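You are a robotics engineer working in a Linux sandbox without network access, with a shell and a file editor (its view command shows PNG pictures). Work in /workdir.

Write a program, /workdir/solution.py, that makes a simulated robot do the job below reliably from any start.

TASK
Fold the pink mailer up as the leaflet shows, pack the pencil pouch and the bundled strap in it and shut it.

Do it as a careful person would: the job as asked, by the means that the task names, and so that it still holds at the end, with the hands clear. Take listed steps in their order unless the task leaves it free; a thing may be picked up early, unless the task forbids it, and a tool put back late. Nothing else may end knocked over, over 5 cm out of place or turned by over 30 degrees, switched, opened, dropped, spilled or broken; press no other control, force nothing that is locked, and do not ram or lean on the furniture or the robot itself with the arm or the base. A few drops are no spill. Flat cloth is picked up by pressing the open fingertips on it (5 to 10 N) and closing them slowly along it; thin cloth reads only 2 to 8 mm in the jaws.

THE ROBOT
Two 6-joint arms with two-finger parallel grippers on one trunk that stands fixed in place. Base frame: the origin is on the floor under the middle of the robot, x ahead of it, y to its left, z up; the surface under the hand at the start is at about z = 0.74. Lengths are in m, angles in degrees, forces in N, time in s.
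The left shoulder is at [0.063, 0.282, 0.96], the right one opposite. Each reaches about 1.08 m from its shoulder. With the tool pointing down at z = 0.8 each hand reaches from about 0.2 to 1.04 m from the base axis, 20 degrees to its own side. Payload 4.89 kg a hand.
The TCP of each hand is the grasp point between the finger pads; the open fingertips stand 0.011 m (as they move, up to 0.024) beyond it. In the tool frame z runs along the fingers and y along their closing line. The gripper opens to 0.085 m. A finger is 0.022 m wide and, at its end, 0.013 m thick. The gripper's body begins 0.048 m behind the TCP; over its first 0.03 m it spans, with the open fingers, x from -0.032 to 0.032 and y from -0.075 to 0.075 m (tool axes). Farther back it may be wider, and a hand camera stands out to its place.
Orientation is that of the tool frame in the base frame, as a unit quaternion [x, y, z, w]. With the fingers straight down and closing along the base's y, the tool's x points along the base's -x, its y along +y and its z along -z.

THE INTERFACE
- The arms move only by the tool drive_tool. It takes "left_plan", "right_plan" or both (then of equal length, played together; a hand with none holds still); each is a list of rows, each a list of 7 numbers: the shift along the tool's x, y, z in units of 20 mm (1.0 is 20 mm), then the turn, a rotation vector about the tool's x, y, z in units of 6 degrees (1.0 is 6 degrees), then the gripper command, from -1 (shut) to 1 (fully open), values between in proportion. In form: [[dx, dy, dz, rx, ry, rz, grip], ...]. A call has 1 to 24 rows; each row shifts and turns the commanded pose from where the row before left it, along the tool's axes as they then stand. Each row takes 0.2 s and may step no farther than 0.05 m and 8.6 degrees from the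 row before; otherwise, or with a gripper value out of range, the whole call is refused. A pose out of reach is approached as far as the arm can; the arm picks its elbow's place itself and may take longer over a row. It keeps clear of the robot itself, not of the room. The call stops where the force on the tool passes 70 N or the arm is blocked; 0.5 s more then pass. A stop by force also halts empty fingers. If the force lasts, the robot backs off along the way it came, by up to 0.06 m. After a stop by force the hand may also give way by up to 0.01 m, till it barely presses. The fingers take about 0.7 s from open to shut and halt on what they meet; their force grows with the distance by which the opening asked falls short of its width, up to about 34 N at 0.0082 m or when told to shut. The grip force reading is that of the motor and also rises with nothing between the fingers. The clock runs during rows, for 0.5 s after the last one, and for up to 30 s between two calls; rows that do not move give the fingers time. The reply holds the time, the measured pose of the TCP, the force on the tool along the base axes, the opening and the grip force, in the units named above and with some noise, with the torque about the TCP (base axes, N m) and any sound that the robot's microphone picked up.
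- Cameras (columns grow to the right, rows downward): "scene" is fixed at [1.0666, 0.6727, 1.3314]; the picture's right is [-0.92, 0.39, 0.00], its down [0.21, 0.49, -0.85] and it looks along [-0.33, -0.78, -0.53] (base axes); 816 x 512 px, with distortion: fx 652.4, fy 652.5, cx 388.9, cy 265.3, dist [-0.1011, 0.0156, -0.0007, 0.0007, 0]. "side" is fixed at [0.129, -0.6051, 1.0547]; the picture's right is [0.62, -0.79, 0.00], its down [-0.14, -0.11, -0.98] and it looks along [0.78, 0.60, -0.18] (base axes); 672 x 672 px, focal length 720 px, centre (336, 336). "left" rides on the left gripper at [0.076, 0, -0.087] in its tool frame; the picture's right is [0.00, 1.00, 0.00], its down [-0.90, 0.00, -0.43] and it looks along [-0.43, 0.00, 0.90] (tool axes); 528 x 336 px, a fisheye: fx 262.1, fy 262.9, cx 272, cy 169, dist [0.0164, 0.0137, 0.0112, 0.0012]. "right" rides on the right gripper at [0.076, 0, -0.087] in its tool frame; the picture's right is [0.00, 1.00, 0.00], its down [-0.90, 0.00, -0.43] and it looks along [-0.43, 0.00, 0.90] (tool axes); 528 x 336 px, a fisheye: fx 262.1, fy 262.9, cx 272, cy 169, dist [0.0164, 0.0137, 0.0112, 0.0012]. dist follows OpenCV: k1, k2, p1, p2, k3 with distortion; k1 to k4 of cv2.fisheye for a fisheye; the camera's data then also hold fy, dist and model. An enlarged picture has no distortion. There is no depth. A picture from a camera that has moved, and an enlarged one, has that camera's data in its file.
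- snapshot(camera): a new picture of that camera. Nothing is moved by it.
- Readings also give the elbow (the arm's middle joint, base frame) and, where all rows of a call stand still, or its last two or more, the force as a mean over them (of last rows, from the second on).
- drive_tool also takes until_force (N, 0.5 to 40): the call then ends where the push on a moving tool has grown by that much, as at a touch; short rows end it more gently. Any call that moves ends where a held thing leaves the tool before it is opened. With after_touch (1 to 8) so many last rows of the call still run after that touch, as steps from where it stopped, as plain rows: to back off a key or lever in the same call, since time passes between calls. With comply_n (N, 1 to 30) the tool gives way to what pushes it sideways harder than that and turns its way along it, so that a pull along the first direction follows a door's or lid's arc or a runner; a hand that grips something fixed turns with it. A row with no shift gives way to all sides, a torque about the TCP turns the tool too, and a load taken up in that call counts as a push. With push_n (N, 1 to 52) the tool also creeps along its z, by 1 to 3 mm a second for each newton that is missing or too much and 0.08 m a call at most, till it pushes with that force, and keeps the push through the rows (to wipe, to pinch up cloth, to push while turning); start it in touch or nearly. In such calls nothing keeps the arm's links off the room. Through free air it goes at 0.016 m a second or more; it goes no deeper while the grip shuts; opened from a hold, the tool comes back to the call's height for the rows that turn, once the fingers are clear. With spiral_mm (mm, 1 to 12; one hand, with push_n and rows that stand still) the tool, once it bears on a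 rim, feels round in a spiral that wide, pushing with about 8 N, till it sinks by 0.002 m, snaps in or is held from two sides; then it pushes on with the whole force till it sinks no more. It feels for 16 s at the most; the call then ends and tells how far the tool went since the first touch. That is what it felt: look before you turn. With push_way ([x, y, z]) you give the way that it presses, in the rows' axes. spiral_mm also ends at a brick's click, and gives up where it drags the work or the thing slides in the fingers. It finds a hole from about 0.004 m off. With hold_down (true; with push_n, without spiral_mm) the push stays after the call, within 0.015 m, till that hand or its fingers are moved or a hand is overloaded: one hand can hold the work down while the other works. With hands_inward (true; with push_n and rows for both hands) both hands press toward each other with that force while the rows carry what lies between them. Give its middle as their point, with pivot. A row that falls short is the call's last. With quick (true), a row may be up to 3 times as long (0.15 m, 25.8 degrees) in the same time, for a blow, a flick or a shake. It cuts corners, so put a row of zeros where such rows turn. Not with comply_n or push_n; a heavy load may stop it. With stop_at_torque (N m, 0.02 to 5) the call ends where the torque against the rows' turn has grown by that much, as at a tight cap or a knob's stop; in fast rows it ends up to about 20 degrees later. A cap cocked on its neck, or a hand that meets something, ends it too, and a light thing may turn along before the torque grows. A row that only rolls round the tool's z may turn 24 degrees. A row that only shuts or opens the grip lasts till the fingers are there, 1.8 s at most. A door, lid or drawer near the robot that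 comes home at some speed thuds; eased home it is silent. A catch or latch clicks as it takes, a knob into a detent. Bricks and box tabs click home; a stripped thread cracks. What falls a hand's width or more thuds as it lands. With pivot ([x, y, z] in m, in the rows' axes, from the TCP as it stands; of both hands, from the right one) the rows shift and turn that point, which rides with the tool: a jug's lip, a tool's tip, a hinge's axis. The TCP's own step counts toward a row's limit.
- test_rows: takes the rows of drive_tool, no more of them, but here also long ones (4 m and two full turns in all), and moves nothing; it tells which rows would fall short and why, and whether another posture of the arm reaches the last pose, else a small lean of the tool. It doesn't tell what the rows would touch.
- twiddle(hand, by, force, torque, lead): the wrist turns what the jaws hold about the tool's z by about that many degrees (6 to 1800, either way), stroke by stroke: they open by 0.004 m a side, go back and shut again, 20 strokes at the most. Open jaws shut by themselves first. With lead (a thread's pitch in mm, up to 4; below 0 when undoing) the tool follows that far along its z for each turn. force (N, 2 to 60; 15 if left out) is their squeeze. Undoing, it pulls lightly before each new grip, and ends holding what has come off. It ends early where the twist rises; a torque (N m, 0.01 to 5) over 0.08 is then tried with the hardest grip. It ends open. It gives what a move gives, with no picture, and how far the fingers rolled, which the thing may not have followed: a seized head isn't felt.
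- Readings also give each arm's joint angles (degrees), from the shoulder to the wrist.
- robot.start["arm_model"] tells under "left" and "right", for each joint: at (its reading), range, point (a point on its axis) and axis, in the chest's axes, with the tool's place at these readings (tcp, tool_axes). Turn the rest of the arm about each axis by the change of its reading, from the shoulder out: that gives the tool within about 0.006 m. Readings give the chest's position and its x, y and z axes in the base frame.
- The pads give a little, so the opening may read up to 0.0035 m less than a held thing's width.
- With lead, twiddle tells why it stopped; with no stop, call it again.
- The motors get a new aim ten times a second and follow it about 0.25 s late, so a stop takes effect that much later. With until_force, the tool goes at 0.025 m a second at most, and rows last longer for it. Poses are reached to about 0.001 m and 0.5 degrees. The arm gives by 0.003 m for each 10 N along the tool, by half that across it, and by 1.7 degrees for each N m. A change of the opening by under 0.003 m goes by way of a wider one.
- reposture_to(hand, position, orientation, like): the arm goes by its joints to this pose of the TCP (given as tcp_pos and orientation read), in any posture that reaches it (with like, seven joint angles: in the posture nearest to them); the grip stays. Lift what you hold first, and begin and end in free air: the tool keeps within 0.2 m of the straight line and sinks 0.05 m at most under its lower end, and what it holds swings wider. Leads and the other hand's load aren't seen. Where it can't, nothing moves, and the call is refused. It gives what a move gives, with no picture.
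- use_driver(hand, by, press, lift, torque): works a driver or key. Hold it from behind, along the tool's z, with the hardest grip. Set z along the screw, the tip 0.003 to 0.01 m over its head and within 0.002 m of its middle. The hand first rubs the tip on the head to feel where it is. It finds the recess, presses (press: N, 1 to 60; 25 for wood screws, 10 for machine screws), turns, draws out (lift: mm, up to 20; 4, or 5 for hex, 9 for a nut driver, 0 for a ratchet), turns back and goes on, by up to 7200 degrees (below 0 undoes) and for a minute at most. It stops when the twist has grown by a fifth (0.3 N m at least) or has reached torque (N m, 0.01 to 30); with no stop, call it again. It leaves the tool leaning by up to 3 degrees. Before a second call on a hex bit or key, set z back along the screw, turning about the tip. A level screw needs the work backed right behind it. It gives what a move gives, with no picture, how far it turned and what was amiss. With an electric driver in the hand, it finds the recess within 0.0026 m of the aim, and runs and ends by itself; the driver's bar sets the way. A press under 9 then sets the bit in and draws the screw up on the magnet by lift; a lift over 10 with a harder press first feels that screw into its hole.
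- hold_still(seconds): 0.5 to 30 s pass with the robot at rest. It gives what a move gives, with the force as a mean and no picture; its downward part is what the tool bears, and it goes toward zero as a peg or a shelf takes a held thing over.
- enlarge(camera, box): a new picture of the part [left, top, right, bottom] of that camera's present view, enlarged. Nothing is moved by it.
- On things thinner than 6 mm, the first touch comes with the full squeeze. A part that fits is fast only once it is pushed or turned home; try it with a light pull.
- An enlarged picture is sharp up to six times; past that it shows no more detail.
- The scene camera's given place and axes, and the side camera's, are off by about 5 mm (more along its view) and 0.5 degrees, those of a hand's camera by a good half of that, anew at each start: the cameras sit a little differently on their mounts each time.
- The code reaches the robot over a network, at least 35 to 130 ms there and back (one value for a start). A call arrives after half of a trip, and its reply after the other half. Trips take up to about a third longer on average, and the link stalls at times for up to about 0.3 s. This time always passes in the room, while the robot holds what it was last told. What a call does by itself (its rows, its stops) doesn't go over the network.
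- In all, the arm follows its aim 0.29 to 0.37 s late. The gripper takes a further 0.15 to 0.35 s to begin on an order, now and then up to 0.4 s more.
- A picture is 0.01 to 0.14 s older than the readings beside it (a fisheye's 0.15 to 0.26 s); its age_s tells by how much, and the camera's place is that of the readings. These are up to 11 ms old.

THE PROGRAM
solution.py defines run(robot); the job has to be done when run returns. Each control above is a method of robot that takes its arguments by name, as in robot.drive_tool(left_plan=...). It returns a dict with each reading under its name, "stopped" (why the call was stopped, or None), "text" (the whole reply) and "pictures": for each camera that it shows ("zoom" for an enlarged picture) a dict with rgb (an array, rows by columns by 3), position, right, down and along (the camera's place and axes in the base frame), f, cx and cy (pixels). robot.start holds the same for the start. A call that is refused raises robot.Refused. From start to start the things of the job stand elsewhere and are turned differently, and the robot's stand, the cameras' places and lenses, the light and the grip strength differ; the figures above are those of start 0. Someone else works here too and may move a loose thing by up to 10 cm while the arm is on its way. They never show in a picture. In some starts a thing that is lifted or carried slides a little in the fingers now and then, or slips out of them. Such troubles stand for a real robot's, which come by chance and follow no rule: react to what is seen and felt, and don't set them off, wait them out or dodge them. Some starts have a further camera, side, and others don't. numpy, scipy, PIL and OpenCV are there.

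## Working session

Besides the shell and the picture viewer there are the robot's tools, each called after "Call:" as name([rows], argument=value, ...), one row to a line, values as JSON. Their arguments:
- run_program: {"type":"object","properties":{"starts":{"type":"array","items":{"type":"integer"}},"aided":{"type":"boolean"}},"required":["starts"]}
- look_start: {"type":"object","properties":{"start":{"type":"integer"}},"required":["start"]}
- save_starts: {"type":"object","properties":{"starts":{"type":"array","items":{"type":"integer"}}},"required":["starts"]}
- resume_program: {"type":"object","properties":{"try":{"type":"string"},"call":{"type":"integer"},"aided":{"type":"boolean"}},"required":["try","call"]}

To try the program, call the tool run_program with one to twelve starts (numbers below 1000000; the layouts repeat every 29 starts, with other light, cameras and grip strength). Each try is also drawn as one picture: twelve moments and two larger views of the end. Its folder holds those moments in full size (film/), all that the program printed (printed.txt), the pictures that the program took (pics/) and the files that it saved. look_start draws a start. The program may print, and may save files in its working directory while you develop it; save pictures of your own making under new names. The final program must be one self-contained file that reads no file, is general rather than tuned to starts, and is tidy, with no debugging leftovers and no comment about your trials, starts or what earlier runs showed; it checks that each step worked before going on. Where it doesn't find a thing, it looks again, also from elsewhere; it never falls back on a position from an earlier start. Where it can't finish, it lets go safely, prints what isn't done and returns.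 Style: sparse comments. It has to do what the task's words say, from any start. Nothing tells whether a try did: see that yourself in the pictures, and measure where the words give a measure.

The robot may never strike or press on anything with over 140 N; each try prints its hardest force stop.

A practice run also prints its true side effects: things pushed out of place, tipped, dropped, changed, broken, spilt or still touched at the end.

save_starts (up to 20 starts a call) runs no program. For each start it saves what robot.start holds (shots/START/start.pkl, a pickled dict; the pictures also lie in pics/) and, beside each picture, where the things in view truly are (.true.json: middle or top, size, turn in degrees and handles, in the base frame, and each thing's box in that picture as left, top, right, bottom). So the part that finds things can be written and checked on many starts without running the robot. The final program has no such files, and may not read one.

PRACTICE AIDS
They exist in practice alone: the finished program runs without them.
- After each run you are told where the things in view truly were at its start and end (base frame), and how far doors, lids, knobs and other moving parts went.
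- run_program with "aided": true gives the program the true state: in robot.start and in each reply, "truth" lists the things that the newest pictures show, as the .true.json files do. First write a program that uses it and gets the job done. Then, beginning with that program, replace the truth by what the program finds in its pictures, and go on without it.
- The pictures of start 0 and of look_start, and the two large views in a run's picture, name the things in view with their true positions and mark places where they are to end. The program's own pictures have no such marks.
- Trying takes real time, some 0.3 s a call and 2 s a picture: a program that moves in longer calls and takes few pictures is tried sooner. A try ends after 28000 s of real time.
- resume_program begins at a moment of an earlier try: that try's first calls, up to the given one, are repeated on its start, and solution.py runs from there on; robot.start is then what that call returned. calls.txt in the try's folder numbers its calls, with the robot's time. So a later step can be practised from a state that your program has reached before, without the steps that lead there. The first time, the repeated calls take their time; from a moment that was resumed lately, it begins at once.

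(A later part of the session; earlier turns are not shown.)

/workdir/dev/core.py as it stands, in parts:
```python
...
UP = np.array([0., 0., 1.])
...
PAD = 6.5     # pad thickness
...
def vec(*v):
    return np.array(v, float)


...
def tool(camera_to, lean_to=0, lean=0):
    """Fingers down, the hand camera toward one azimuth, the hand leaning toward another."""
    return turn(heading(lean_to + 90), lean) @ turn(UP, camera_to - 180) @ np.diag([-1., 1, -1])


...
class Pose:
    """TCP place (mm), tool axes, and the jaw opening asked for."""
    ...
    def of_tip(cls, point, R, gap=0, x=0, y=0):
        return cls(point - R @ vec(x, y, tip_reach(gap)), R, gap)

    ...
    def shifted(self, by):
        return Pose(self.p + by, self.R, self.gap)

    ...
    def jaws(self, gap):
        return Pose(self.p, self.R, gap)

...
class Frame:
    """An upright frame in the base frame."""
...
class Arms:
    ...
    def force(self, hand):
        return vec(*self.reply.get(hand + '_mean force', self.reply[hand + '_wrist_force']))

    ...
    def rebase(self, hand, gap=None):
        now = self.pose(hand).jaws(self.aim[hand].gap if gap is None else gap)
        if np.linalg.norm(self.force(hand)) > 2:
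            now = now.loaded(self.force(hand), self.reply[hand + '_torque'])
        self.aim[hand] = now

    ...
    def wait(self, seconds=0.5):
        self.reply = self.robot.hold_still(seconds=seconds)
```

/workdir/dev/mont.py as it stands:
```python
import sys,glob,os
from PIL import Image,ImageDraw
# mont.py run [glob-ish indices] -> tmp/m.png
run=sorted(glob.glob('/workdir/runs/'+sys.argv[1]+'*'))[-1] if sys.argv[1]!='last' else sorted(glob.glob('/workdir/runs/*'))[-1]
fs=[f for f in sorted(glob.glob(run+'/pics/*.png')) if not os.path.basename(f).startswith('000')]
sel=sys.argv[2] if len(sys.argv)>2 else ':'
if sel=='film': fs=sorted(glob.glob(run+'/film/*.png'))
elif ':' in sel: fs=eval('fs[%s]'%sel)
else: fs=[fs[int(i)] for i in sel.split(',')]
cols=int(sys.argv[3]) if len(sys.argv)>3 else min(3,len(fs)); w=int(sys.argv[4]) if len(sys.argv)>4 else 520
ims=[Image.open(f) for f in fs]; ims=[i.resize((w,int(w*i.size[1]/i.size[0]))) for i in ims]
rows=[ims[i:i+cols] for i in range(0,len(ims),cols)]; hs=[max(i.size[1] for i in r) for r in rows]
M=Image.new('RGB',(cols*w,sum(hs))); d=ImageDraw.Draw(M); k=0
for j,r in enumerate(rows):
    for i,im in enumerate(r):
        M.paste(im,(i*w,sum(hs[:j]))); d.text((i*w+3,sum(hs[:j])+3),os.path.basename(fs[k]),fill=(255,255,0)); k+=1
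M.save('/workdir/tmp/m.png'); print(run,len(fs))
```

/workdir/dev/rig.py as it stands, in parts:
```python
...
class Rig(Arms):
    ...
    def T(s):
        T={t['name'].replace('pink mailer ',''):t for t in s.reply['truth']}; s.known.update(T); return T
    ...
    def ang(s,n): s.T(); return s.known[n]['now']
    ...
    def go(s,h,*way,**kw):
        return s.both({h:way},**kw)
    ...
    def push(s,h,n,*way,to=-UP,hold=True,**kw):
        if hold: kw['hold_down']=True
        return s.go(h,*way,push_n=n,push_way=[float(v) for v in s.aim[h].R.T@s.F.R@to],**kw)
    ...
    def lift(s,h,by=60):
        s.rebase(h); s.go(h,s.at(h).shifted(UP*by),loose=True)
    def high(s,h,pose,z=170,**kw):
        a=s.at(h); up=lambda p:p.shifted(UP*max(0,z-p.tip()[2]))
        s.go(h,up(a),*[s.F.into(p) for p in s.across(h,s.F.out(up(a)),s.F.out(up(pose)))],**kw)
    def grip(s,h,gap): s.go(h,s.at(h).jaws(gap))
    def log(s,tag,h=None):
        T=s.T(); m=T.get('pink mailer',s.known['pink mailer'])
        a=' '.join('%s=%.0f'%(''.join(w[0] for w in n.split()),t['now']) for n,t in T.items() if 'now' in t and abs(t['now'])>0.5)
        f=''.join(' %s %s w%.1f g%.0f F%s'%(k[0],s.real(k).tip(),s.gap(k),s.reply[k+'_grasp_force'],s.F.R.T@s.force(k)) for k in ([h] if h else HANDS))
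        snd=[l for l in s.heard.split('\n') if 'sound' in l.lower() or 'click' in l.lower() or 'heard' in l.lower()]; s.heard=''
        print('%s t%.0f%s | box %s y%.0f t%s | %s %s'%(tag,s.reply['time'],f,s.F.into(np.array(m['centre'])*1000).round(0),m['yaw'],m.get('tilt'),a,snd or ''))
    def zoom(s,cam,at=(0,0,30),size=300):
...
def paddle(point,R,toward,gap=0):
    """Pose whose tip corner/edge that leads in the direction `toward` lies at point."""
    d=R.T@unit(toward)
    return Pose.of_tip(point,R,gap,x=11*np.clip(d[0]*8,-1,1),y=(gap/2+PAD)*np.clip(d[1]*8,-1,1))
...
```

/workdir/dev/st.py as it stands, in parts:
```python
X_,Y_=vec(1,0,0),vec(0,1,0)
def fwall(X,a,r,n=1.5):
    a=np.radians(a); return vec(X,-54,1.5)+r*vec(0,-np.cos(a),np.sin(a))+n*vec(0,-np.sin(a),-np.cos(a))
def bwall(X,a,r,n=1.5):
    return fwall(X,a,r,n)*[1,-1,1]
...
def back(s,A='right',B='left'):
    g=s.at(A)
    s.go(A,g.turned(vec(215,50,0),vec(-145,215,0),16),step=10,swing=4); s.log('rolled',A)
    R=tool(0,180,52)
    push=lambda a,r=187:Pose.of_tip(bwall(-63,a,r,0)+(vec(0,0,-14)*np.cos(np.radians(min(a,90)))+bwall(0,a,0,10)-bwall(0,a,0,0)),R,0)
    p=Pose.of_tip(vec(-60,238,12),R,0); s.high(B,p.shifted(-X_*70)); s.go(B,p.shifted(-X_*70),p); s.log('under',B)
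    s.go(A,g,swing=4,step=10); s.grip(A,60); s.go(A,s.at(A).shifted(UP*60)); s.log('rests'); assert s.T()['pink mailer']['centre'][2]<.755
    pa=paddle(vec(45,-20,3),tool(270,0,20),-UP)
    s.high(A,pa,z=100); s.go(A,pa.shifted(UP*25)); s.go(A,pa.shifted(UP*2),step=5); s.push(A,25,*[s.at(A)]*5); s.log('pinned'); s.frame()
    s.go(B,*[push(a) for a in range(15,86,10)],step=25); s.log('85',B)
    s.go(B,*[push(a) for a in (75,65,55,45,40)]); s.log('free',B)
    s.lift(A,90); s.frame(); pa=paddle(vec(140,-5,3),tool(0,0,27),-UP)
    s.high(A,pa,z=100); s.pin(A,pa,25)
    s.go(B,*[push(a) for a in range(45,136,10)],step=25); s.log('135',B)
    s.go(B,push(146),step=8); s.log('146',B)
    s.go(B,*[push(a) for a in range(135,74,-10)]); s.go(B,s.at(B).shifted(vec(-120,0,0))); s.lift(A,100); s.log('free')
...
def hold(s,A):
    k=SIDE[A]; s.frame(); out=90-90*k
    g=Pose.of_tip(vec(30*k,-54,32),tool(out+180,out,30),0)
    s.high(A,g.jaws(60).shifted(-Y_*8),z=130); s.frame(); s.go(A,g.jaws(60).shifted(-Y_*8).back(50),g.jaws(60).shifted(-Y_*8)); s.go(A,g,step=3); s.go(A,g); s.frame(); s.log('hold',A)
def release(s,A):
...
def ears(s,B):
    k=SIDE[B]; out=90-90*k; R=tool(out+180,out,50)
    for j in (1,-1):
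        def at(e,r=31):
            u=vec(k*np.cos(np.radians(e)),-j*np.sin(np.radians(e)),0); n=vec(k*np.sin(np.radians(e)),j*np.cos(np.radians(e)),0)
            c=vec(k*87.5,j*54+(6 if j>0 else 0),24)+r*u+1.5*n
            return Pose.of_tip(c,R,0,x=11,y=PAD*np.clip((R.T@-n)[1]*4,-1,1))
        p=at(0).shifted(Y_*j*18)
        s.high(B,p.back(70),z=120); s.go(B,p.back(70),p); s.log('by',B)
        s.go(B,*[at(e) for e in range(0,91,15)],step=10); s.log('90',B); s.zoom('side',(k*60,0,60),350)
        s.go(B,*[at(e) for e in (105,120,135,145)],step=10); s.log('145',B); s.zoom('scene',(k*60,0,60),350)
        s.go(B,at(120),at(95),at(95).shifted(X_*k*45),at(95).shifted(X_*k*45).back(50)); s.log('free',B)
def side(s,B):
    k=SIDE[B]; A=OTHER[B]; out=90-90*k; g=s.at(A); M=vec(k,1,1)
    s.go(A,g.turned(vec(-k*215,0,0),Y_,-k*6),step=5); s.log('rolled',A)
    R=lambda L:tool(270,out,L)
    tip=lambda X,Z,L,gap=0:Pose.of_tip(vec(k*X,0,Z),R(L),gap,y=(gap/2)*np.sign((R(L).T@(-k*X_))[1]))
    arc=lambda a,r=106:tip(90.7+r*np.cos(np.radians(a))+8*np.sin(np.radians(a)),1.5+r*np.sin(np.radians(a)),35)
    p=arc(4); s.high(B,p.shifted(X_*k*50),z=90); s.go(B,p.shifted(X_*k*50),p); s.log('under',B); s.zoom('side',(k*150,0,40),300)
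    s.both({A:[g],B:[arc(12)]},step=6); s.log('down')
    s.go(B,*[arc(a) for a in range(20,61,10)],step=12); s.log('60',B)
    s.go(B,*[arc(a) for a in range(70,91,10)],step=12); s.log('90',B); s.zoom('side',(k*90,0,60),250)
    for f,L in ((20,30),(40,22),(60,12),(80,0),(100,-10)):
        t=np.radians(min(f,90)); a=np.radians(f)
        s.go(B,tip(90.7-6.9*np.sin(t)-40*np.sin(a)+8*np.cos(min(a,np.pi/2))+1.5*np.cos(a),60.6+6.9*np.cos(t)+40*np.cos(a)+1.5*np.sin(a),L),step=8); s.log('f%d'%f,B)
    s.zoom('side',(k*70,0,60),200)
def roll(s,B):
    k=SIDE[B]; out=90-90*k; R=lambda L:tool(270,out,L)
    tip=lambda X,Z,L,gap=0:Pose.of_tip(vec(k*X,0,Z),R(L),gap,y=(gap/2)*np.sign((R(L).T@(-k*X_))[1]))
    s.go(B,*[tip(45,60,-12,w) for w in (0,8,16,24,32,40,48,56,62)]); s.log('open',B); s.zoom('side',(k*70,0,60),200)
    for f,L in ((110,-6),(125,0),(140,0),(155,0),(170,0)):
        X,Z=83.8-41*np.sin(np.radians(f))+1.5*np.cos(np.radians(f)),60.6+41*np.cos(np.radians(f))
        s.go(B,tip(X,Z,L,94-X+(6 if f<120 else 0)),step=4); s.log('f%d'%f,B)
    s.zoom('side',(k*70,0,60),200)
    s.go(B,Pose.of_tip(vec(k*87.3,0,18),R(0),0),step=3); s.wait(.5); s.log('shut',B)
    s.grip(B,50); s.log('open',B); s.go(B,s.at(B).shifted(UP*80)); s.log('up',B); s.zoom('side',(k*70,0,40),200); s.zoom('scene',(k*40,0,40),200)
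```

```bash
cd /workdir; cat > dev/x3.py <<'E'

def run(robot):
    s=Rig(robot); B='right'; X=35; R=tool(0)
    near=lambda p,w:Pose.of_tip(p,R,w,y=w/2)
    s.go(B,*[near(fwall(X,a,45),40) for a in (120,100,80,60)],loose=True); s.log('free',B)
    for t in (5,20): s.wait(t); s.log('wait',B)
    s.go(B,s.at(B).shifted(UP*50)); s.grip(B,0); s.go(B,s.at(B).shifted(-Y_*45)); s.go(B,s.at(B).shifted(-UP*45))
    pad=lambda a:Pose.of_tip(fwall(X,a,48),R,0,y=-PAD)
    s.go(B,*[pad(a) for a in (70,90,110,130)],loose=True)
    for a in (140,146,152,158,164,170):
        s.go(B,pad(a),step=3,loose=True); s.log('a%d'%a,B)
        if np.linalg.norm(s.force(B))>30: break
    s.zoom('side',(60,-30,20),200); s.wait(3); s.log('held',B)
    s.go(B,*[pad(a) for a in (140,120,100,80,60,45)],loose=True); s.log('free',B)
    for t in (5,10,20,30): s.wait(t); s.log('wait',B)
E
cat dev/core.py dev/rig.py dev/st.py dev/x3.py > solution.py
```

```text
(no output)
```

Call:
resume_program(try="025_start3", call=15, aided=true)

```text
start 3: the program ran to its end; ended at 152 s after 22 calls; force stops 0; side effects: order box is still touched; picture: runs/031_start3/film.png
truly, at the start (base frame, m): pink mailer middle [0.749, 0.101, 0.741], turned -94.0 degrees; pencil pouch middle [0.968, 0.3, 0.749], turned -123.0 degrees; pink mailer inside top [0.753, 0.101, 0.743], turned -94.0 degrees; bundled strap middle [0.779, -0.179, 0.748], turned -32.0 degrees; pink mailer left front ear middle [0.674, 0.217, 0.741], turned to -0.0 degrees (shut 90.0, open 0.0); pivot pin middle [0.715, -0.27, 0.763], turned -90.0 degrees; pink mailer right inner wall middle [0.737, -0.084, 0.741], turned to 0.0 degrees (shut 90.0, open 0.0); pink mailer right front ear middle [0.66, -0.005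, 0.741], turned to -0.0 degrees (shut 90.0, open 0.0); pink mailer right wall top middle [0.739, -0.052, 0.741], turned to 0.0 degrees (shut 90.0, open 0.0); pink mailer left inner wall middle [0.76, 0.286, 0.741], turned to 0.0 degrees (shut 90.0, open 0.0); ball grip middle [0.715, -0.355, 0.758], turned -90.0 degrees; pink mailer left wall top middle [0.758, 0.254, 0.741], turned to 0.0 degrees (shut 90.0, open 0.0); return spring middle [0.785, -0.27, 0.755], turned -90.0 degrees; pink mailer left outer wall middle [0.756, 0.221, 0.741], turned to -0.0 degrees (shut 90.0, open 0.0); pink mailer right outer wall middle [0.741, -0.019, 0.741], turned to -0.0 degrees (shut 90.0, open 0.0); pink mailer front wall middle [0.666, 0.106, 0.741], turned to 0.0 degrees (shut 90.0, open 0.0)
truly, at the end (base frame, m): pink mailer middle [0.752, 0.101, 0.741], turned -93.0 degrees; pencil pouch middle [0.968, 0.3, 0.749], turned -123.0 degrees; pink mailer inside top [0.756, 0.101, 0.743], turned -93.0 degrees; bundled strap middle [0.779, -0.179, 0.748], turned -32.0 degrees; pink mailer back wall middle [0.836, 0.097, 0.742], turned to 0.2 degrees (shut 90.0, open 0.0); pink mailer front wall middle [0.701, 0.104, 0.771], turned to 94.7 degrees (shut 90.0, open 0.0); pink mailer right front ear middle [0.679, 0.0, 0.771], turned to -41.5 degrees (shut 90.0, open 0.0); pink mailer left back ear middle [0.84, 0.208, 0.742], turned to 0.1 degrees (shut 90.0, open 0.0); pink mailer left outer wall middle [0.759, 0.222, 0.742], turned to 0.1 degrees (shut 90.0, open 0.0); pink mailer lid middle [0.917, 0.093, 0.742], turned to -0.1 degrees (shut 90.0, open 0.0); pink mailer right back ear middle [0.828, -0.014, 0.742], turned to 0.0 degrees (shut 90.0, open 0.0); pink mailer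 right outer wall middle [0.746, -0.019, 0.742], turned to 0.0 degrees (shut 90.0, open 0.0); pink mailer left front ear middle [0.69, 0.21, 0.771], turned to -41.5 degrees (shut 90.0, open 0.0); pink mailer left wall top middle [0.76, 0.254, 0.742], turned to -0.0 degrees (shut 90.0, open 0.0); pink mailer left lid wing middle [0.923, 0.193, 0.742], turned to -0.0 degrees (shut 90.0, open 0.0); pink mailer right wall top middle [0.744, -0.052, 0.742], turned to -0.0 degrees (shut 90.0, open 0.0)
truly, parts that move: pink mailer left front ear turns from 90 (shut) to 0 (open) degrees: -0 at the start, -76.4 to -0 on the way, -41.5 at the end; pink mailer right inner wall turns from 90 (shut) to 0 (open) degrees: 0 at the start, 0 to 0 on the way, 0 at the end; pink mailer right front ear turns from 90 (shut) to 0 (open) degrees: -0 at the start, -76.4 to -0 on the way, -41.5 at the end; pink mailer right wall top turns from 90 (shut) to 0 (open) degrees: 0 at the start, 0 to 0 on the way, -0 at the end; pink mailer left inner wall turns from 90 (shut) to 0 (open) degrees: 0 at the start, 0 to 0 on the way, 0 at the end; pink mailer left wall top turns from 90 (shut) to 0 (open) degrees: 0 at the start, 0 to 0 on the way, -0 at the end; pink mailer left outer wall turns from 90 (shut) to 0 (open) degrees: -0 at the start, -0 to 0.1 on the way, 0.1 at the end; pink mailer right outer wall turns from 90 (shut) to 0 (open) degrees: -0 at the start, -0 to -0 on the way, 0 at the end
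free t36 r [ 35.3 -57.7  39.8] w40.0 g0 F[1.2 0.6 0.2] | box [0. 0. 1.] y-93 t0 | fw=70 rfe=-1 lfe=-1 
wait t42 r [ 35.3 -57.6  39.8] w40.0 g0 F[-0.   0.  -0.1] | box [0. 0. 1.] y-93 t0 | fw=70 rfe=-1 lfe=-1 
wait t63 r [ 35.3 -57.7  39.8] w40.0 g0 F[-0. -0. -0.] | box [0. 0. 1.] y-93 t0 | fw=70 rfe=-1 lfe=-1 
a140 t72 r [ 34.8 -26.8  34.9] w0.0 g16 F[ 0.3 -5.7  3.2] | box [0. 0. 1.] y-93 t0 | fw=138 rfe=-6 lfe=-6 
a146 t73 r [ 34.8 -24.6  32.5] w0.0 g16 F[ 0.1 -5.7  5.2] | box [0. 0. 1.] y-93 t0 | fw=142 rfe=-14 lfe=-14 
a152 t74 r [ 34.6 -22.4  29.3] w0.0 g16 F[ 1.8 -8.5  8.5] | box [0. 0. 1.] y-93 t0 | fw=146 rfe=-24 lfe=-24 
a158 t76 r [ 35.  -20.1  25.8] w0.0 g16 F[ 2.4 -9.5 10.2] | box [0. 0. 1.] y-93 t0 | fw=151 rfe=-40 lfe=-40 
a164 t77 r [ 34.6 -17.2  20.2] w0.0 g16 F[ 0.5 -4.6  8.1] | box [0. 0. 1.] y-93 t0 | fw=158 rfe=-69 lfe=-69 
a170 t78 r [ 34.9 -16.2  18.4] w0.0 g16 F[ 1.5 -7.6 13.3] | box [0. 0. 1.] y-93 t0 | fw=160 rfe=-75 lfe=-75 
held t82 r [ 34.9 -16.1  18.3] w0.0 g16 F[ 1.  -7.4 13. ] | box [0. 0. 1.] y-93 t0 | fw=160 rfe=-76 lfe=-76 
free t84 r [ 35.2 -98.3  34.9] w0.0 g16 F[-0.1 -0.   0.2] | box [0. 0. 1.] y-93 t0 | fw=95 rfe=-42 lfe=-42 
wait t90 r [ 35.2 -98.2  34.9] w0.0 g16 F[-0.1  0.   0.1] | box [0. 0. 1.] y-93 t0 | fw=95 rfe=-42 lfe=-42 
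wait t100 r [ 35.2 -98.2  34.9] w0.0 g16 F[ 0.1  0.  -0. ] | box [0. 0. 1.] y-93 t0 | fw=95 rfe=-42 lfe=-42 
wait t121 r [ 35.2 -98.2  34.9] w0.0 g16 F[-0. -0.  0.] | box [0. 0. 1.] y-93 t0 | fw=95 rfe=-42 lfe=-42 
wait t152 r [ 35.2 -98.2  34.9] w0.0 g16 F[-0.  0.  0.] | box [0. 0. 1.] y-93 t0 | fw=95 rfe=-42 lfe=-42
```

```bash
cd /workdir
python3 - <<'E'
s=open('dev/st.py').read()
a=s.index("    s.go(B,push(146),step=8)"); b=s.index("SIDE={")
s=s[:a]+'''    R2=tool(0,90,30); press=lambda a,r=46,X=-20:Pose.of_tip(bwall(X,a,r),R2,0,y=PAD*np.sign((R2.T@-Y_)[1]))
    s.go(B,press(133,180,-50),press(133,46),step=15); s.log('slid',B)
    s.go(B,*[press(a) for a in (142,150,156,161)],step=4,loose=True); s.log('161',B); s.zoom('side',(0,0,40),350)
    s.go(B,*[press(a) for a in (140,120,100)],press(90).shifted(Y_*60),press(90).shifted(vec(-160,60,120)),loose=True); s.log('free',B)
    R2=tool(0,-90,12); press=lambda a,r=46,X=-30:Pose.of_tip(fwall(X,a,r),R2,0,y=PAD*np.sign((R2.T@Y_)[1]))
    p=press(40).shifted(-Y_*25); s.high(B,p,z=150); s.go(B,p,*[press(a) for a in range(60,141,16)],step=20,loose=True)
    s.go(B,*[press(a) for a in (150,156,161)],step=4,loose=True); s.log('161',B)
    s.go(B,*[press(a) for a in (140,120,100,80,60)],press(60).shifted(UP*90),loose=True); s.lift(A,100); s.log('free')
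'''+s[b:]
s=s.replace("paddle(vec(140,-5,3)","paddle(vec(143,-12,3)")
s=s.replace("p=at(0).shifted(Y_*j*18)","p=at(0).shifted(vec(-k*5,j*48,0))")
s=s.replace("j*54+(6 if j>0 else 0)","j*54").replace("g.jaws(60).shifted(-Y_*8)","g.jaws(60)")
s=s.replace("; s.zoom('side',(k*60,0,60),350)","").replace("; s.zoom('scene',(k*60,0,60),350)","").replace("; s.zoom('side',(k*150,0,40),300)","").replace("; s.zoom('side',(k*90,0,60),250)","").replace("; s.zoom('scene',(k*40,0,40),200)","")
s=s.replace("s.log('by',B)","pass").replace("s.log('90',B)","pass").replace("s.log('60',B)","pass")
open('dev/st.py','w').write(s)
E
cat > dev/x3.py <<'E'

def run(robot):
    s=Rig(robot); s.F=Frame([670,60,740],-90); back(s)
    hold(s,'left'); ears(s,'right'); side(s,'right'); roll(s,'right')
E
cat dev/core.py dev/rig.py dev/st.py dev/x3.py > solution.py
```

```text
(no output)
```

Call:
resume_program(try="025_start3", call=25, aided=true)

```text
start 3: the program crashed; ended at 111 s after 24 calls; force stops 0; side effects: order box right side is still touched; picture: runs/032_start3/film.png
truly, at the start (base frame, m): pink mailer middle [0.749, 0.101, 0.741], turned -94.0 degrees; pencil pouch middle [0.968, 0.3, 0.749], turned -123.0 degrees; pink mailer inside top [0.753, 0.101, 0.743], turned -94.0 degrees; bundled strap middle [0.779, -0.179, 0.748], turned -32.0 degrees; pink mailer left front ear middle [0.674, 0.217, 0.741], turned to -0.0 degrees (shut 90.0, open 0.0); pivot pin middle [0.715, -0.27, 0.763], turned -90.0 degrees; pink mailer right inner wall middle [0.737, -0.084, 0.741], turned to 0.0 degrees (shut 90.0, open 0.0); pink mailer right front ear middle [0.66, -0.005, 0.741], turned to -0.0 degrees (shut 90.0, open 0.0); pink mailer right wall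 top middle [0.739, -0.052, 0.741], turned to 0.0 degrees (shut 90.0, open 0.0); pink mailer left inner wall middle [0.76, 0.286, 0.741], turned to 0.0 degrees (shut 90.0, open 0.0); ball grip middle [0.715, -0.355, 0.758], turned -90.0 degrees; pink mailer left wall top middle [0.758, 0.254, 0.741], turned to 0.0 degrees (shut 90.0, open 0.0); return spring middle [0.785, -0.27, 0.755], turned -90.0 degrees; pink mailer left outer wall middle [0.756, 0.221, 0.741], turned to -0.0 degrees (shut 90.0, open 0.0); pink mailer right outer wall middle [0.741, -0.019, 0.741], turned to -0.0 degrees (shut 90.0, open 0.0); pink mailer front wall middle [0.666, 0.106, 0.741], turned to 0.0 degrees (shut 90.0, open 0.0)
truly, at the end (base frame, m): pink mailer middle [0.665, 0.055, 0.742], turned -92.0 degrees; pencil pouch middle [0.968, 0.3, 0.749], turned -123.0 degrees; pink mailer inside top [0.669, 0.055, 0.743], turned -92.0 degrees; bundled strap middle [0.779, -0.179, 0.748], turned -32.0 degrees; pink mailer right wall top middle [0.661, -0.098, 0.741], turned to 1.4 degrees (shut 90.0, open 0.0); pink mailer right outer wall middle [0.662, -0.066, 0.741], turned to -0.1 degrees (shut 90.0, open 0.0); pink mailer right inner wall middle [0.66, -0.131, 0.742], turned to 0.0 degrees (shut 90.0, open 0.0); pink mailer right front ear middle [0.598, -0.054, 0.768], turned to -0.7 degrees (shut 90.0, open 0.0); pink mailer lid middle [0.738, 0.053, 0.851], turned to 1.0 degrees (shut 90.0, open 0.0); pink mailer back wall middle [0.724, 0.053, 0.771], turned to 79.6 degrees (shut 90.0, open 0.0); pink mailer right back ear middle [0.723, -0.058, 0.769], turned to -4.9 degrees (shut 90.0, open 0.0); pink mailer left lid wing middle [0.741, 0.154, 0.852], turned to 1.3 degrees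 (shut 90.0, open 0.0); pink mailer left back ear middle [0.729, 0.164, 0.769], turned to -4.9 degrees (shut 90.0, open 0.0); pink mailer right lid wing middle [0.736, -0.048, 0.852], turned to -0.7 degrees (shut 90.0, open 0.0); pink mailer tuck flap middle [0.75, 0.052, 0.929], turned to 1.3 degrees (shut 90.0, open 0.0); pink mailer front wall middle [0.601, 0.057, 0.769], turned to 70.2 degrees (shut 90.0, open 0.0)
truly, parts that move: pink mailer left front ear turns from 90 (shut) to 0 (open) degrees: -0 at the start, -0.8 to -0 on the way, -0.8 at the end; pink mailer right inner wall turns from 90 (shut) to 0 (open) degrees: 0 at the start, 0 to 0 on the way, 0 at the end; pink mailer right front ear turns from 90 (shut) to 0 (open) degrees: -0 at the start, -0.8 to -0 on the way, -0.7 at the end; pink mailer right wall top turns from 90 (shut) to 0 (open) degrees: 0 at the start, 0 to 1.4 on the way, 1.4 at the end; pink mailer left inner wall turns from 90 (shut) to 0 (open) degrees: 0 at the start, 0 to 0 on the way, 0 at the end; pink mailer left wall top turns from 90 (shut) to 0 (open) degrees: 0 at the start, 0 to 0 on the way, 0 at the end; pink mailer left outer wall turns from 90 (shut) to 0 (open) degrees: -0 at the start, -0 to -0 on the way, 0 at the end; pink mailer right outer wall turns from 90 (shut) to 0 (open) degrees: -0 at the start, -0.1 to 2.4 on the way, -0.1 at the end
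rolled t56 r [ 47.7 -45.8  88.1] w2.6 g19 F[1.3 0.6 0. ] | box [ 6.  3. 56.] y-91 t16 | fw=89 rfe=-1 row=1 lfe=-1 bw=2 
under t67 l [-61.3 238.8  12.2] w0.1 g20 F[0.1 0.8 0.3] | box [ 7.  3. 56.] y-91 t16 | fw=89 tf=1 rfe=-1 l=1 row=1 lfe=-1 bw=2 
rests t72 l [-61.1 238.9  12.1] w0.1 g19 F[ 0.2  0.6 -0.1] r [ 34.3 -57.3  95.8] w60.5 g0 F[-0.5  0.2  0.8] | box [ 2. -3.  6.] y-90 t5 | llw=1 tf=1 fw=70 l=1 rfe=-1 row=1 lfe=-1 bw=2 
pinned t81 l [-61.2 238.5  12.6] w0.1 g19 F[-0.7  0.6 -0.7] r [ 41.3 -19.3   3.4] w0.0 g18 F[ 1.3 -4.2 17.5] | box [ 3. -3.  1.] y-91 t0 | fw=70 llw=1 row=1 rfe=-1 tf=1 bw=7 l=5 lfe=-1 
85 t85 l [-61.4  79.1 186.4] w0.1 g20 F[-1.1  0.7  0. ] | box [1. 1. 1.] y-92 t0 | fw=70 row=1 rfe=-1 tf=1 bw=81 llw=1 l=9 rlw=1 lfe=-1 
free t87 l [-61.5 203.7 103.3] w0.1 g20 F[-0.4  0.8  1.4] | box [1. 1. 1.] y-92 t0 | fw=70 llw=1 row=1 rfe=-1 tf=1 bw=41 l=2 lfe=-1 
135 t101 l [-63.1 -71.4 140.5] w0.1 g19 F[-2.5  1.6  0.3] | box [ 1. -1.  6.] y-92 t3 | rwt=1 row=2 rbe=-3 rfe=-1 rlw=-1 llw=1 tf=1 l=8 lfe=-1 fw=70 bw=131 
slid t106 l [-20.3  30.   33.7] w0.1 g19 F[-1.2  0.2  0.7] | box [ 1. -1.  1.] y-92 t0 | rwt=1 bw=131 rbe=-1 rfe=-1 rlw=-1 l=1 llw=1 fw=70 
161 t108 l [-20.3  21.   24.9] w0.1 g14 F[-1.9 10.8 22.8] | box [ 1. -2.  1.] y-92 t0 | rwt=1 bw=145 rbe=-16 rlw=-1 rfe=-1 l=1 lbe=-16 fw=70 llw=1 
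free t111 l [-20.1  96.   43.6] w0.1 g20 F[ 1.2 -0.1  0.5] | box [ 1. -2.  2.] y-92 t0 | rwt=1 rfe=-1 l=1 bw=80 rbe=-5 llw=1 lbe=-5 rlw=-1 tf=1 fw=70 
Traceback (most recent call last):
  File "solution.py", line 388, in run
    s=Rig(robot); s.F=Frame([670,60,740],-90); back(s)
                                               ~~~~^^^
  File "solution.py", line 340, in back
    p=press(40).shifted(-Y_*25); s.high(B,p,z=150); s.go(B,p,*[press(a) for a in range(60,141,16)],step=20,loose=True)
                                 ~~~~~~^^^^^^^^^^^
  File "solution.py", line 263, in high
    s.go(h,up(a),*[s.F.into(p) for p in s.across(h,s.F.out(up(a)),s.F.out(up(pose)))],**kw)
                                        ~~~~~~~~^^^^^^^^^^^^^^^^^^^^^^^^^^^^^^^^^^^^
  File "solution.py", line 174, in across
    raise Trouble('the %s hand cannot reach its place' % hand)
<run_path>.Trouble: the left hand cannot reach its place
```

```bash
cd /workdir; head -22 $(ls -d runs/* | tail -1)/printed.txt | cut -c1-220 | tail -19; python3 dev/mont.py last 1: 5 320
```

```text
pinned t81 l [-61.2 238.5  12.6] w0.1 g19 F[-0.7  0.6 -0.7] r [ 41.3 -19.3   3.4] w0.0 g18 F[ 1.3 -4.2 17.5] | box [ 3. -3.  1.] y-91 t0 | fw=70 llw=1 row=1 rfe=-1 tf=1 bw=7 l=5 lfe=-1 
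85 t85 l [-61.4  79.1 186.4] w0.1 g20 F[-1.1  0.7  0. ] | box [1. 1. 1.] y-92 t0 | fw=70 row=1 rfe=-1 tf=1 bw=81 llw=1 l=9 rlw=1 lfe=-1 
free t87 l [-61.5 203.7 103.3] w0.1 g20 F[-0.4  0.8  1.4] | box [1. 1. 1.] y-92 t0 | fw=70 llw=1 row=1 rfe=-1 tf=1 bw=41 l=2 lfe=-1 
135 t101 l [-63.1 -71.4 140.5] w0.1 g19 F[-2.5  1.6  0.3] | box [ 1. -1.  6.] y-92 t3 | rwt=1 row=2 rbe=-3 rfe=-1 rlw=-1 llw=1 tf=1 l=8 lfe=-1 fw=70 bw=131 
slid t106 l [-20.3  30.   33.7] w0.1 g19 F[-1.2  0.2  0.7] | box [ 1. -1.  1.] y-92 t0 | rwt=1 bw=131 rbe=-1 rfe=-1 rlw=-1 l=1 llw=1 fw=70 
161 t108 l [-20.3  21.   24.9] w0.1 g14 F[-1.9 10.8 22.8] | box [ 1. -2.  1.] y-92 t0 | rwt=1 bw=145 rbe=-16 rlw=-1 rfe=-1 l=1 lbe=-16 fw=70 llw=1 
free t111 l [-20.1  96.   43.6] w0.1 g20 F[ 1.2 -0.1  0.5] | box [ 1. -2.  2.] y-92 t0 | rwt=1 rfe=-1 l=1 bw=80 rbe=-5 llw=1 lbe=-5 rlw=-1 tf=1 fw=70 
Traceback (most recent call last):
  File "solution.py", line 388, in run
    s=Rig(robot); s.F=Frame([670,60,740],-90); back(s)
                                               ~~~~^^^
  File "solution.py", line 340, in back
    p=press(40).shifted(-Y_*25); s.high(B,p,z=150); s.go(B,p,*[press(a) for a in range(60,141,16)],step=20,loose=True)
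                                 ~~~~~~^^^^^^^^^^^
  File "solution.py", line 263, in high
/workdir/runs/032_start3 1
```

View /workdir/tmp/m.png

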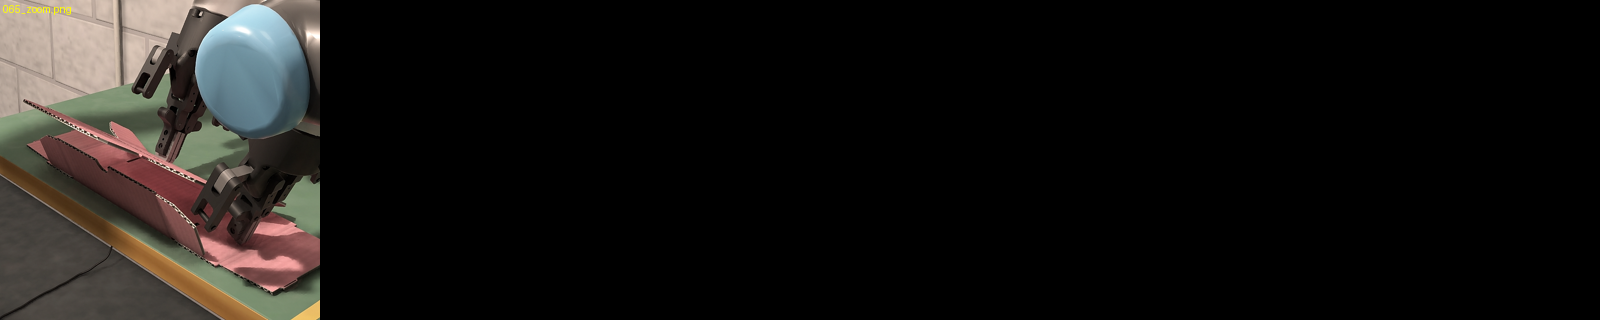

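```bash
cd /workdir; tail -4 runs/032_start3/calls.txt; python3 - <<'E'
s=open('dev/st.py').read()
a=s.index("    R2=tool(0,90,30)"); b=s.index("    R2=tool(0,-90,12)")
s=s[:a]+'''    s.go(B,pressb(133,180,-50),pressb(133),step=15); s.log('slid',B)
    overb(s,A,B)
R2=tool(0,90,20); pressb=lambda a,r=50,X=-20:Pose.of_tip(bwall(X,a,r),R2,0,y=PAD*np.sign((R2.T@-Y_)[1]))
def overb(s,A,B):
    for a in (150,158,166,174,182):
        s.go(B,pressb(a),step=4,loose=True); s.log(str(a),B)
        if s.ang('back wall')>152 or np.linalg.norm(s.force(B))>45: break
    s.go(B,pressb(140),Pose.of_tip(vec(-20,65,50),tool(0,90,12)),Pose.of_tip(vec(-20,150,60),tool(0)),Pose.of_tip(vec(-170,140,130),tool(0)),loose=True); s.log('free',B)
'''+s[b:].replace('R2','R3')
open('dev/st.py','w').write(s)
E
cat > dev/x3.py <<'E'

def run(robot):
    s=Rig(robot); overb(s,'right','left')
    hold(s,'left'); ears(s,'right'); side(s,'right'); roll(s,'right')
E
cat dev/core.py dev/rig.py dev/st.py dev/x3.py > solution.py; grep -n "" runs/032_start3/calls.txt | tail -5; ls runs/032_start3
```

```text
46 108.5 s drive_tool
47 108.6 s snapshot
48 108.8 s enlarge
49 110.6 s drive_tool
45:45 105.8 s drive_tool
46:46 108.5 s drive_tool
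47:47 108.6 s snapshot
48:48 108.8 s enlarge
49:49 110.6 s drive_tool
calls.txt
film
film.png
pics
printed.txt
solution.py
```

Call:
resume_program(try="032_start3", call=45, aided=true)

```text
start 3: the program ran to its end; ended at 205 s after 53 calls; force stops 0; side effects: order box front is still touched; picture: runs/033_start3/film.png
truly, at the start (base frame, m): pink mailer middle [0.749, 0.101, 0.741], turned -94.0 degrees; pencil pouch middle [0.968, 0.3, 0.749], turned -123.0 degrees; pink mailer inside top [0.753, 0.101, 0.743], turned -94.0 degrees; bundled strap middle [0.779, -0.179, 0.748], turned -32.0 degrees; pink mailer left front ear middle [0.674, 0.217, 0.741], turned to -0.0 degrees (shut 90.0, open 0.0); pivot pin middle [0.715, -0.27, 0.763], turned -90.0 degrees; pink mailer right inner wall middle [0.737, -0.084, 0.741], turned to 0.0 degrees (shut 90.0, open 0.0); pink mailer right front ear middle [0.66, -0.005, 0.741], turned to -0.0 degrees (shut 90.0, open 0.0); pink mailer right wall top middle [0.739, -0.052, 0.741], turned to 0.0 degrees (shut 90.0, open 0.0); pink mailer left inner wall middle [0.76, 0.286, 0.741], turned to 0.0 degrees (shut 90.0, open 0.0); ball grip middle [0.715, -0.355, 0.758], turned -90.0 degrees; pink mailer left wall top middle [0.758, 0.254, 0.741], turned to 0.0 degrees (shut 90.0, open 0.0); return spring middle [0.785, -0.27, 0.755], turned -90.0 degrees; pink mailer left outer wall middle [0.756, 0.221, 0.741], turned to -0.0 degrees (shut 90.0, open 0.0); pink mailer right outer wall middle [0.741, -0.019, 0.741], turned to -0.0 degrees (shut 90.0, open 0.0); pink mailer front wall middle [0.666, 0.106, 0.741], turned to 0.0 degrees (shut 90.0, open 0.0)
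truly, at the end (base frame, m): pink mailer middle [0.671, 0.057, 0.742], turned -93.0 degrees; pencil pouch middle [0.968, 0.3, 0.749], turned -123.0 degrees; pink mailer inside top [0.675, 0.056, 0.743], turned -93.0 degrees; bundled strap middle [0.779, -0.179, 0.748], turned -32.0 degrees; pink mailer front wall middle [0.617, 0.059, 0.771], turned to 89.8 degrees (shut 90.0, open 0.0); pink mailer right inner wall middle [0.666, -0.046, 0.806], turned to 64.7 degrees (shut 90.0, open 0.0); pink mailer right lid wing middle [0.737, -0.048, 0.852], turned to -1.2 degrees (shut 90.0, open 0.0); pink mailer left front ear middle [0.621, 0.17, 0.77], turned to -3.9 degrees (shut 90.0, open 0.0); pink mailer right wall top middle [0.665, -0.072, 0.79], turned to 39.6 degrees (shut 90.0, open 0.0); pink mailer right back ear middle [0.702, -0.037, 0.773], turned to 79.2 degrees (shut 90.0, open 0.0); pink mailer right front ear middle [0.636, -0.031, 0.77], turned to 86.2 degrees (shut 90.0, open 0.0); pink mailer right outer wall middle [0.666, -0.053, 0.764], turned to 50.3 degrees (shut 90.0, open 0.0); pink mailer left outer wall middle [0.677, 0.177, 0.743], turned to 0.7 degrees (shut 90.0, open 0.0); pink mailer lid middle [0.742, 0.053, 0.852], turned to 0.3 degrees (shut 90.0, open 0.0); pink mailer back wall middle [0.73, 0.054, 0.771], turned to 81.1 degrees (shut 90.0, open 0.0); pink mailer left wall top middle [0.679, 0.21, 0.743], turned to 1.1 degrees (shut 90.0, open 0.0)
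truly, parts that move: pink mailer left front ear turns from 90 (shut) to 0 (open) degrees: -0 at the start, -16 to -0 on the way, -3.9 at the end; pink mailer right inner wall turns from 90 (shut) to 0 (open) degrees: 0 at the start, 0 to 116.9 on the way, 64.7 at the end; pink mailer right front ear turns from 90 (shut) to 0 (open) degrees: -0 at the start, -16.2 to 146.5 on the way, 86.2 at the end; pink mailer right wall top turns from 90 (shut) to 0 (open) degrees: 0 at the start, 0 to 73.8 on the way, 39.6 at the end; pink mailer left inner wall turns from 90 (shut) to 0 (open) degrees: 0 at the start, 0 to 0 on the way, 0 at the end; pink mailer left wall top turns from 90 (shut) to 0 (open) degrees: 0 at the start, 0 to 1.1 on the way, 1.1 at the end; pink mailer left outer wall turns from 90 (shut) to 0 (open) degrees: -0 at the start, -0 to 2.9 on the way, 0.7 at the end; pink mailer right outer wall turns from 90 (shut) to 0 (open) degrees: -0 at the start, -2.3 to 90.5 on the way, 50.3 at the end
fe=-4 row=2 low=2 bw=81 rbe=62 rfe=75 lwt=1 lbe=-25 
down t173 l [-30.  -53.9  33. ] w3.2 g19 F[ 0.5 -0.4  1.9] r [196.2  -0.1  21.8] w0.0 g18 F[ 0.6 -0.1 -1.1] | box [-1. -0.  2.] y-93 t1 | riw=8 fw=89 rwt=10 lfe=-4 row=16 low=1 rbe=62 rfe=75 bw=81 lwt=1 lbe=-24 
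f20 t180 r [ 83.3   0.5 105.8] w0.0 g19 F[ 1.1  1.1 -0.3] | box [-2. -0.  2.] y-93 t0 | riw=7 fw=90 rwt=10 lfe=-4 rlw=-1 row=90 rbe=90 rfe=90 low=1 bw=76 lwt=1 
f40 t181 r [68.  -0.3 98. ] w0.0 g18 F[ 1.9  0.2 -0.2] | box [-2. -0.  2.] y-93 t0 | riw=14 fw=90 rwt=24 lfe=-4 rlw=-1 row=90 rbe=91 rfe=90 low=1 bw=76 lwt=1 
f60 t183 r [54.   0.2 85.9] w0.0 g18 F[ 2.1 -1.6  2.3] | box [-2. -0.  2.] y-93 t0 | riw=13 fw=90 rwt=48 lfe=-4 row=90 rbe=93 rfe=90 rlw=-1 low=1 bw=76 lwt=1 
f80 t184 r [46.1  0.3 70.1] w0.0 g18 F[1.4 1.4 2.1] | box [-2. -0.  2.] y-93 t0 | riw=20 fw=90 rwt=64 lfe=-4 row=90 rbe=96 rfe=90 rlw=-1 bw=77 low=1 lwt=1 
f100 t186 r [44.4  0.3 57.5] w0.0 g14 F[3.3 1.4 6.4] | box [-2. -0.  1.] y-93 t0 | riw=32 fw=90 rwt=69 row=90 rbe=97 lfe=-4 rfe=90 bw=77 rlw=-1 low=1 lwt=1 
open t189 r [74.4  0.3 66.4] w62.9 g1 F[-1.1 -0.4  2.8] | box [-1. -0.  2.] y-93 t0 | riw=29 rwt=74 fw=90 row=84 rbe=88 rfe=89 lfe=-4 rlw=-1 bw=78 low=1 lwt=1 
f110 t191 r [72.4 -0.7 52.3] w70.3 g0 F[ 0.6 -0.1  0.5] | box [-1. -0.  2.] y-93 t0 | riw=41 rwt=70 row=87 fw=90 rfe=89 rbe=89 lfe=-4 rlw=-1 bw=78 low=1 lwt=1 
f125 t194 r [71.5  0.5 38.1] w45.0 g0 F[-0.7  0.9  2.9] | box [-1. -0.  2.] y-93 t0 | rwt=70 riw=57 row=89 rfe=89 rbe=92 fw=90 lfe=-4 rlw=-1 bw=79 low=1 lwt=1 
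f140 t195 r [74.7 -0.2 29.7] w38.0 g1 F[-0.1 -0.4  1.1] | box [-1. -0.  2.] y-93 t0 | riw=72 rwt=69 row=88 rfe=89 rbe=89 fw=90 lfe=-4 bw=79 rlw=-1 low=1 lwt=1 
f155 t196 r [80.1 -0.1 24.1] w29.4 g1 F[-0.3 -0.7  2.1] | box [-1. -0.  2.] y-93 t0 | riw=88 rwt=67 row=88 rfe=89 rbe=89 fw=90 lfe=-4 rlw=-1 bw=79 low=1 lwt=1 
  (lost)
f170 t199 r [84.   0.4 20.9] w18.9 g1 F[-2.2  0.9  1.2] | box [0. 0. 2.] y-93 t0 | riw=104 row=89 rwt=64 rfe=89 rbe=89 fw=90 lfe=-4 rlw=-1 bw=80 low=1 lwt=1 
shut t201 r [86.9  0.8 19.6] w9.1 g24 F[0.1 1.9 5.2] | box [-1. -0.  2.] y-93 t0 | riw=117 row=90 rwt=63 rfe=90 rbe=90 fw=90 lfe=-4 rlw=-1 bw=81 low=1 lwt=1 
open t204 r [86.9  0.7 23.1] w50.2 g0 F[-0.3  0.1  0.6] | box [0. 0. 2.] y-93 t0 | row=88 riw=94 rwt=58 rfe=89 rbe=89 fw=90 lfe=-4 rlw=-1 bw=81 low=1 lwt=1 
up t205 r [ 89.1  -0.7 101.3] w50.2 g0 F[-0.3  0.2  0.5] | box [-1. -0.  2.] y-93 t0 | fw=90 riw=65 rlw=-1 lfe=-4 rwt=40 rbe=79 rfe=86 row=50 low=1 bw=81 lwt=1
```

```bash
cd /workdir; head -14 $(ls -d runs/* | tail -1)/printed.txt | cut -c1-200; python3 dev/mont.py last 1: 4 400
```

```text
150 t108 l [-20.8  20.   29.7] w0.0 g19 F[0.8 8.7 7.3] | box [-1. -3.  1.] y-90 t0 | rwt=1 bw=141 rbe=-8 rfe=-1 rlw=-1 lbe=-7 fw=70 llw=1 
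158 t110 l [-20.9  17.8  27.1] w0.0 g19 F[-1.6  6.4 14.6] | box [-1. -3.  1.] y-90 t0 | rwt=1 bw=145 rbe=-16 rfe=-1 rlw=-1 lbe=-16 fw=70 llw=1 
166 t111 l [-20.8  16.1  24.4] w0.0 g14 F[-2.1  7.7 23.2] | box [-1. -3.  1.] y-90 t0 | rwt=1 bw=148 rbe=-25 rlw=-1 rfe=-1 lbe=-25 fw=70 llw=1 
174 t112 l [-20.6  14.6  22.2] w0.0 g14 F[-4.2  4.3 33.7] | box [-1. -3.  1.] y-90 t0 | rwt=1 bw=152 rbe=-35 rlw=-1 rfe=-1 lbe=-35 fw=70 llw=1 
182 t114 l [-20.6  12.9  18.3] w0.0 g14 F[-6.9  0.5 40.7] | box [-1. -3.  1.] y-90 t0 | rwt=1 bw=157 rlw=-1 rbe=-54 rfe=-1 l=-1 lbe=-54 fw=66 llw=1 
free t117 l [-171.6  137.9  129.1] w0.0 g20 F[ 0.6  0.2 -0.2] | box [-1. -3.  2.] y-90 t0 | rwt=1 rfe=-1 rbe=-28 rlw=-1 fw=62 bw=89 lbe=-28 tf=1 
161 t126 l [-27.9 -18.5  25.6] w0.0 g19 F[-1.  -7.5 15.7] | box [-0.  5.  1.] y-93 t0 | rwt=1 fw=145 rfe=-16 rbe=-28 lfe=-16 bw=88 rlw=-1 lbe=-28 
free t130 l [-27.8 -85.3 130.7] w0.0 g19 F[-0.7  0.5  0.3] r [131.8 -10.1  94.8] w0.0 g18 F[-0.5 -0.2  0. ] | box [-0.  5.  2.] y-93 t0 | rlw=-1 rfe=-4 rwt=1 rbe=-28 fw=80 lfe=-4 tf=1 llw=1 bw=88 
hold t137 l [-28.8 -54.3  32.2] w2.8 g19 F[-0.3  0.3 -0.2] | box [0. 0. 2.] y-93 t0 | fw=90 lfe=-4 rlw=-1 rfe=-4 rwt=1 bw=86 rbe=-28 
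145 t150 r [68.9 28.4 15. ] w0.0 g19 F[ 0.4 -0.6  0.5] | box [0. 0. 2.] y-93 t0 | rbe=146 fw=90 lfe=-4 rwt=1 rfe=-4 rlw=-1 bw=84 
free t153 r [177.4  20.6  46.3] w0.0 g18 F[ 0.3 -0.4  0.6] | box [0. 0. 2.] y-93 t0 | fw=90 lfe=-4 rwt=1 rbe=75 rlw=-1 rfe=-4 bw=83 
145 t162 r [ 70.2 -26.9  16.3] w0.0 g18 F[ 1.1  0.3 -0.4] | box [0. 0. 2.] y-93 t0 | rfe=146 fw=90 rbe=75 lfe=-4 rwt=1 bw=83 rlw=-1 
free t164 r [176.4 -20.4  46. ] w0.0 g18 F[ 0.  -0.7  0.4] | box [0. 0. 2.] y-93 t0 | fw=90 lfe=-4 rwt=1 rfe=75 rbe=62 bw=81 rlw=-1 lbe=-28 
rolled t166 l [-32.5 -54.   50.4] w3.2 g19 F[-0.   0.7  0. ] | box [ 0.  0. 19.] y-93 t7 | fw=86 lfe=-4 row=-2 rfe=75 low=3 rbe=62 bw=81 lwt=1 lbe=-27 
/workdir/runs/033_start3 4
```

View /workdir/tmp/m.png

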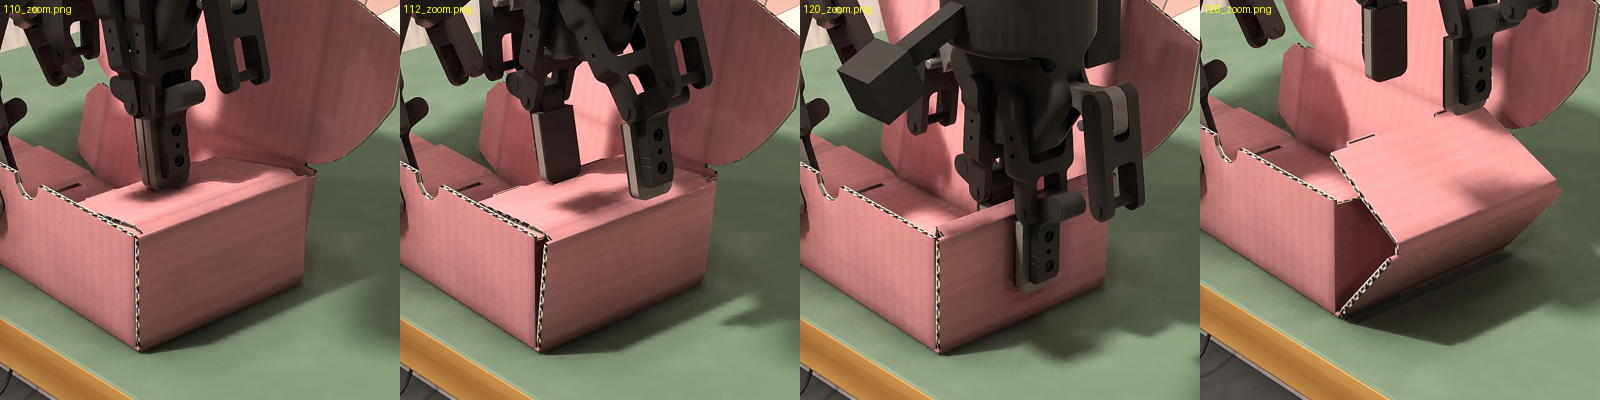

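```bash
cd /workdir; tail -12 runs/033_start3/calls.txt | tr '\n' ';'; cat > dev/x3.py <<'E'

def run(robot):
    s=Rig(robot); B='right'; s.aim[B].gap=0; s.log('start',B)
    for n in (10,18,26,35):
        s.push(B,n,*[s.at(B)]*5); s.log('push%d'%n,B); print(s.reply['text'][:0])
    s.zoom('side',(87,-30,50),100)
    s.rebase(B); s.go(B,s.at(B).jaws(50),loose=True); s.log('open',B); s.go(B,s.at(B).shifted(UP*80),loose=True); s.log('up',B); s.zoom('side',(70,0,40),200)
E
cat dev/core.py dev/rig.py dev/st.py dev/x3.py > solution.py
```

```text
87 191.3 s drive_tool;88 193.5 s drive_tool;89 194.8 s drive_tool;90 196.1 s drive_tool;91 197.6 s drive_tool;92 198.8 s drive_tool;93 198.9 s enlarge;94 200.2 s drive_tool;95 201.3 s hold_still;96 203.5 s drive_tool;97 204.8 s drive_tool;98 204.9 s enlarge;
```

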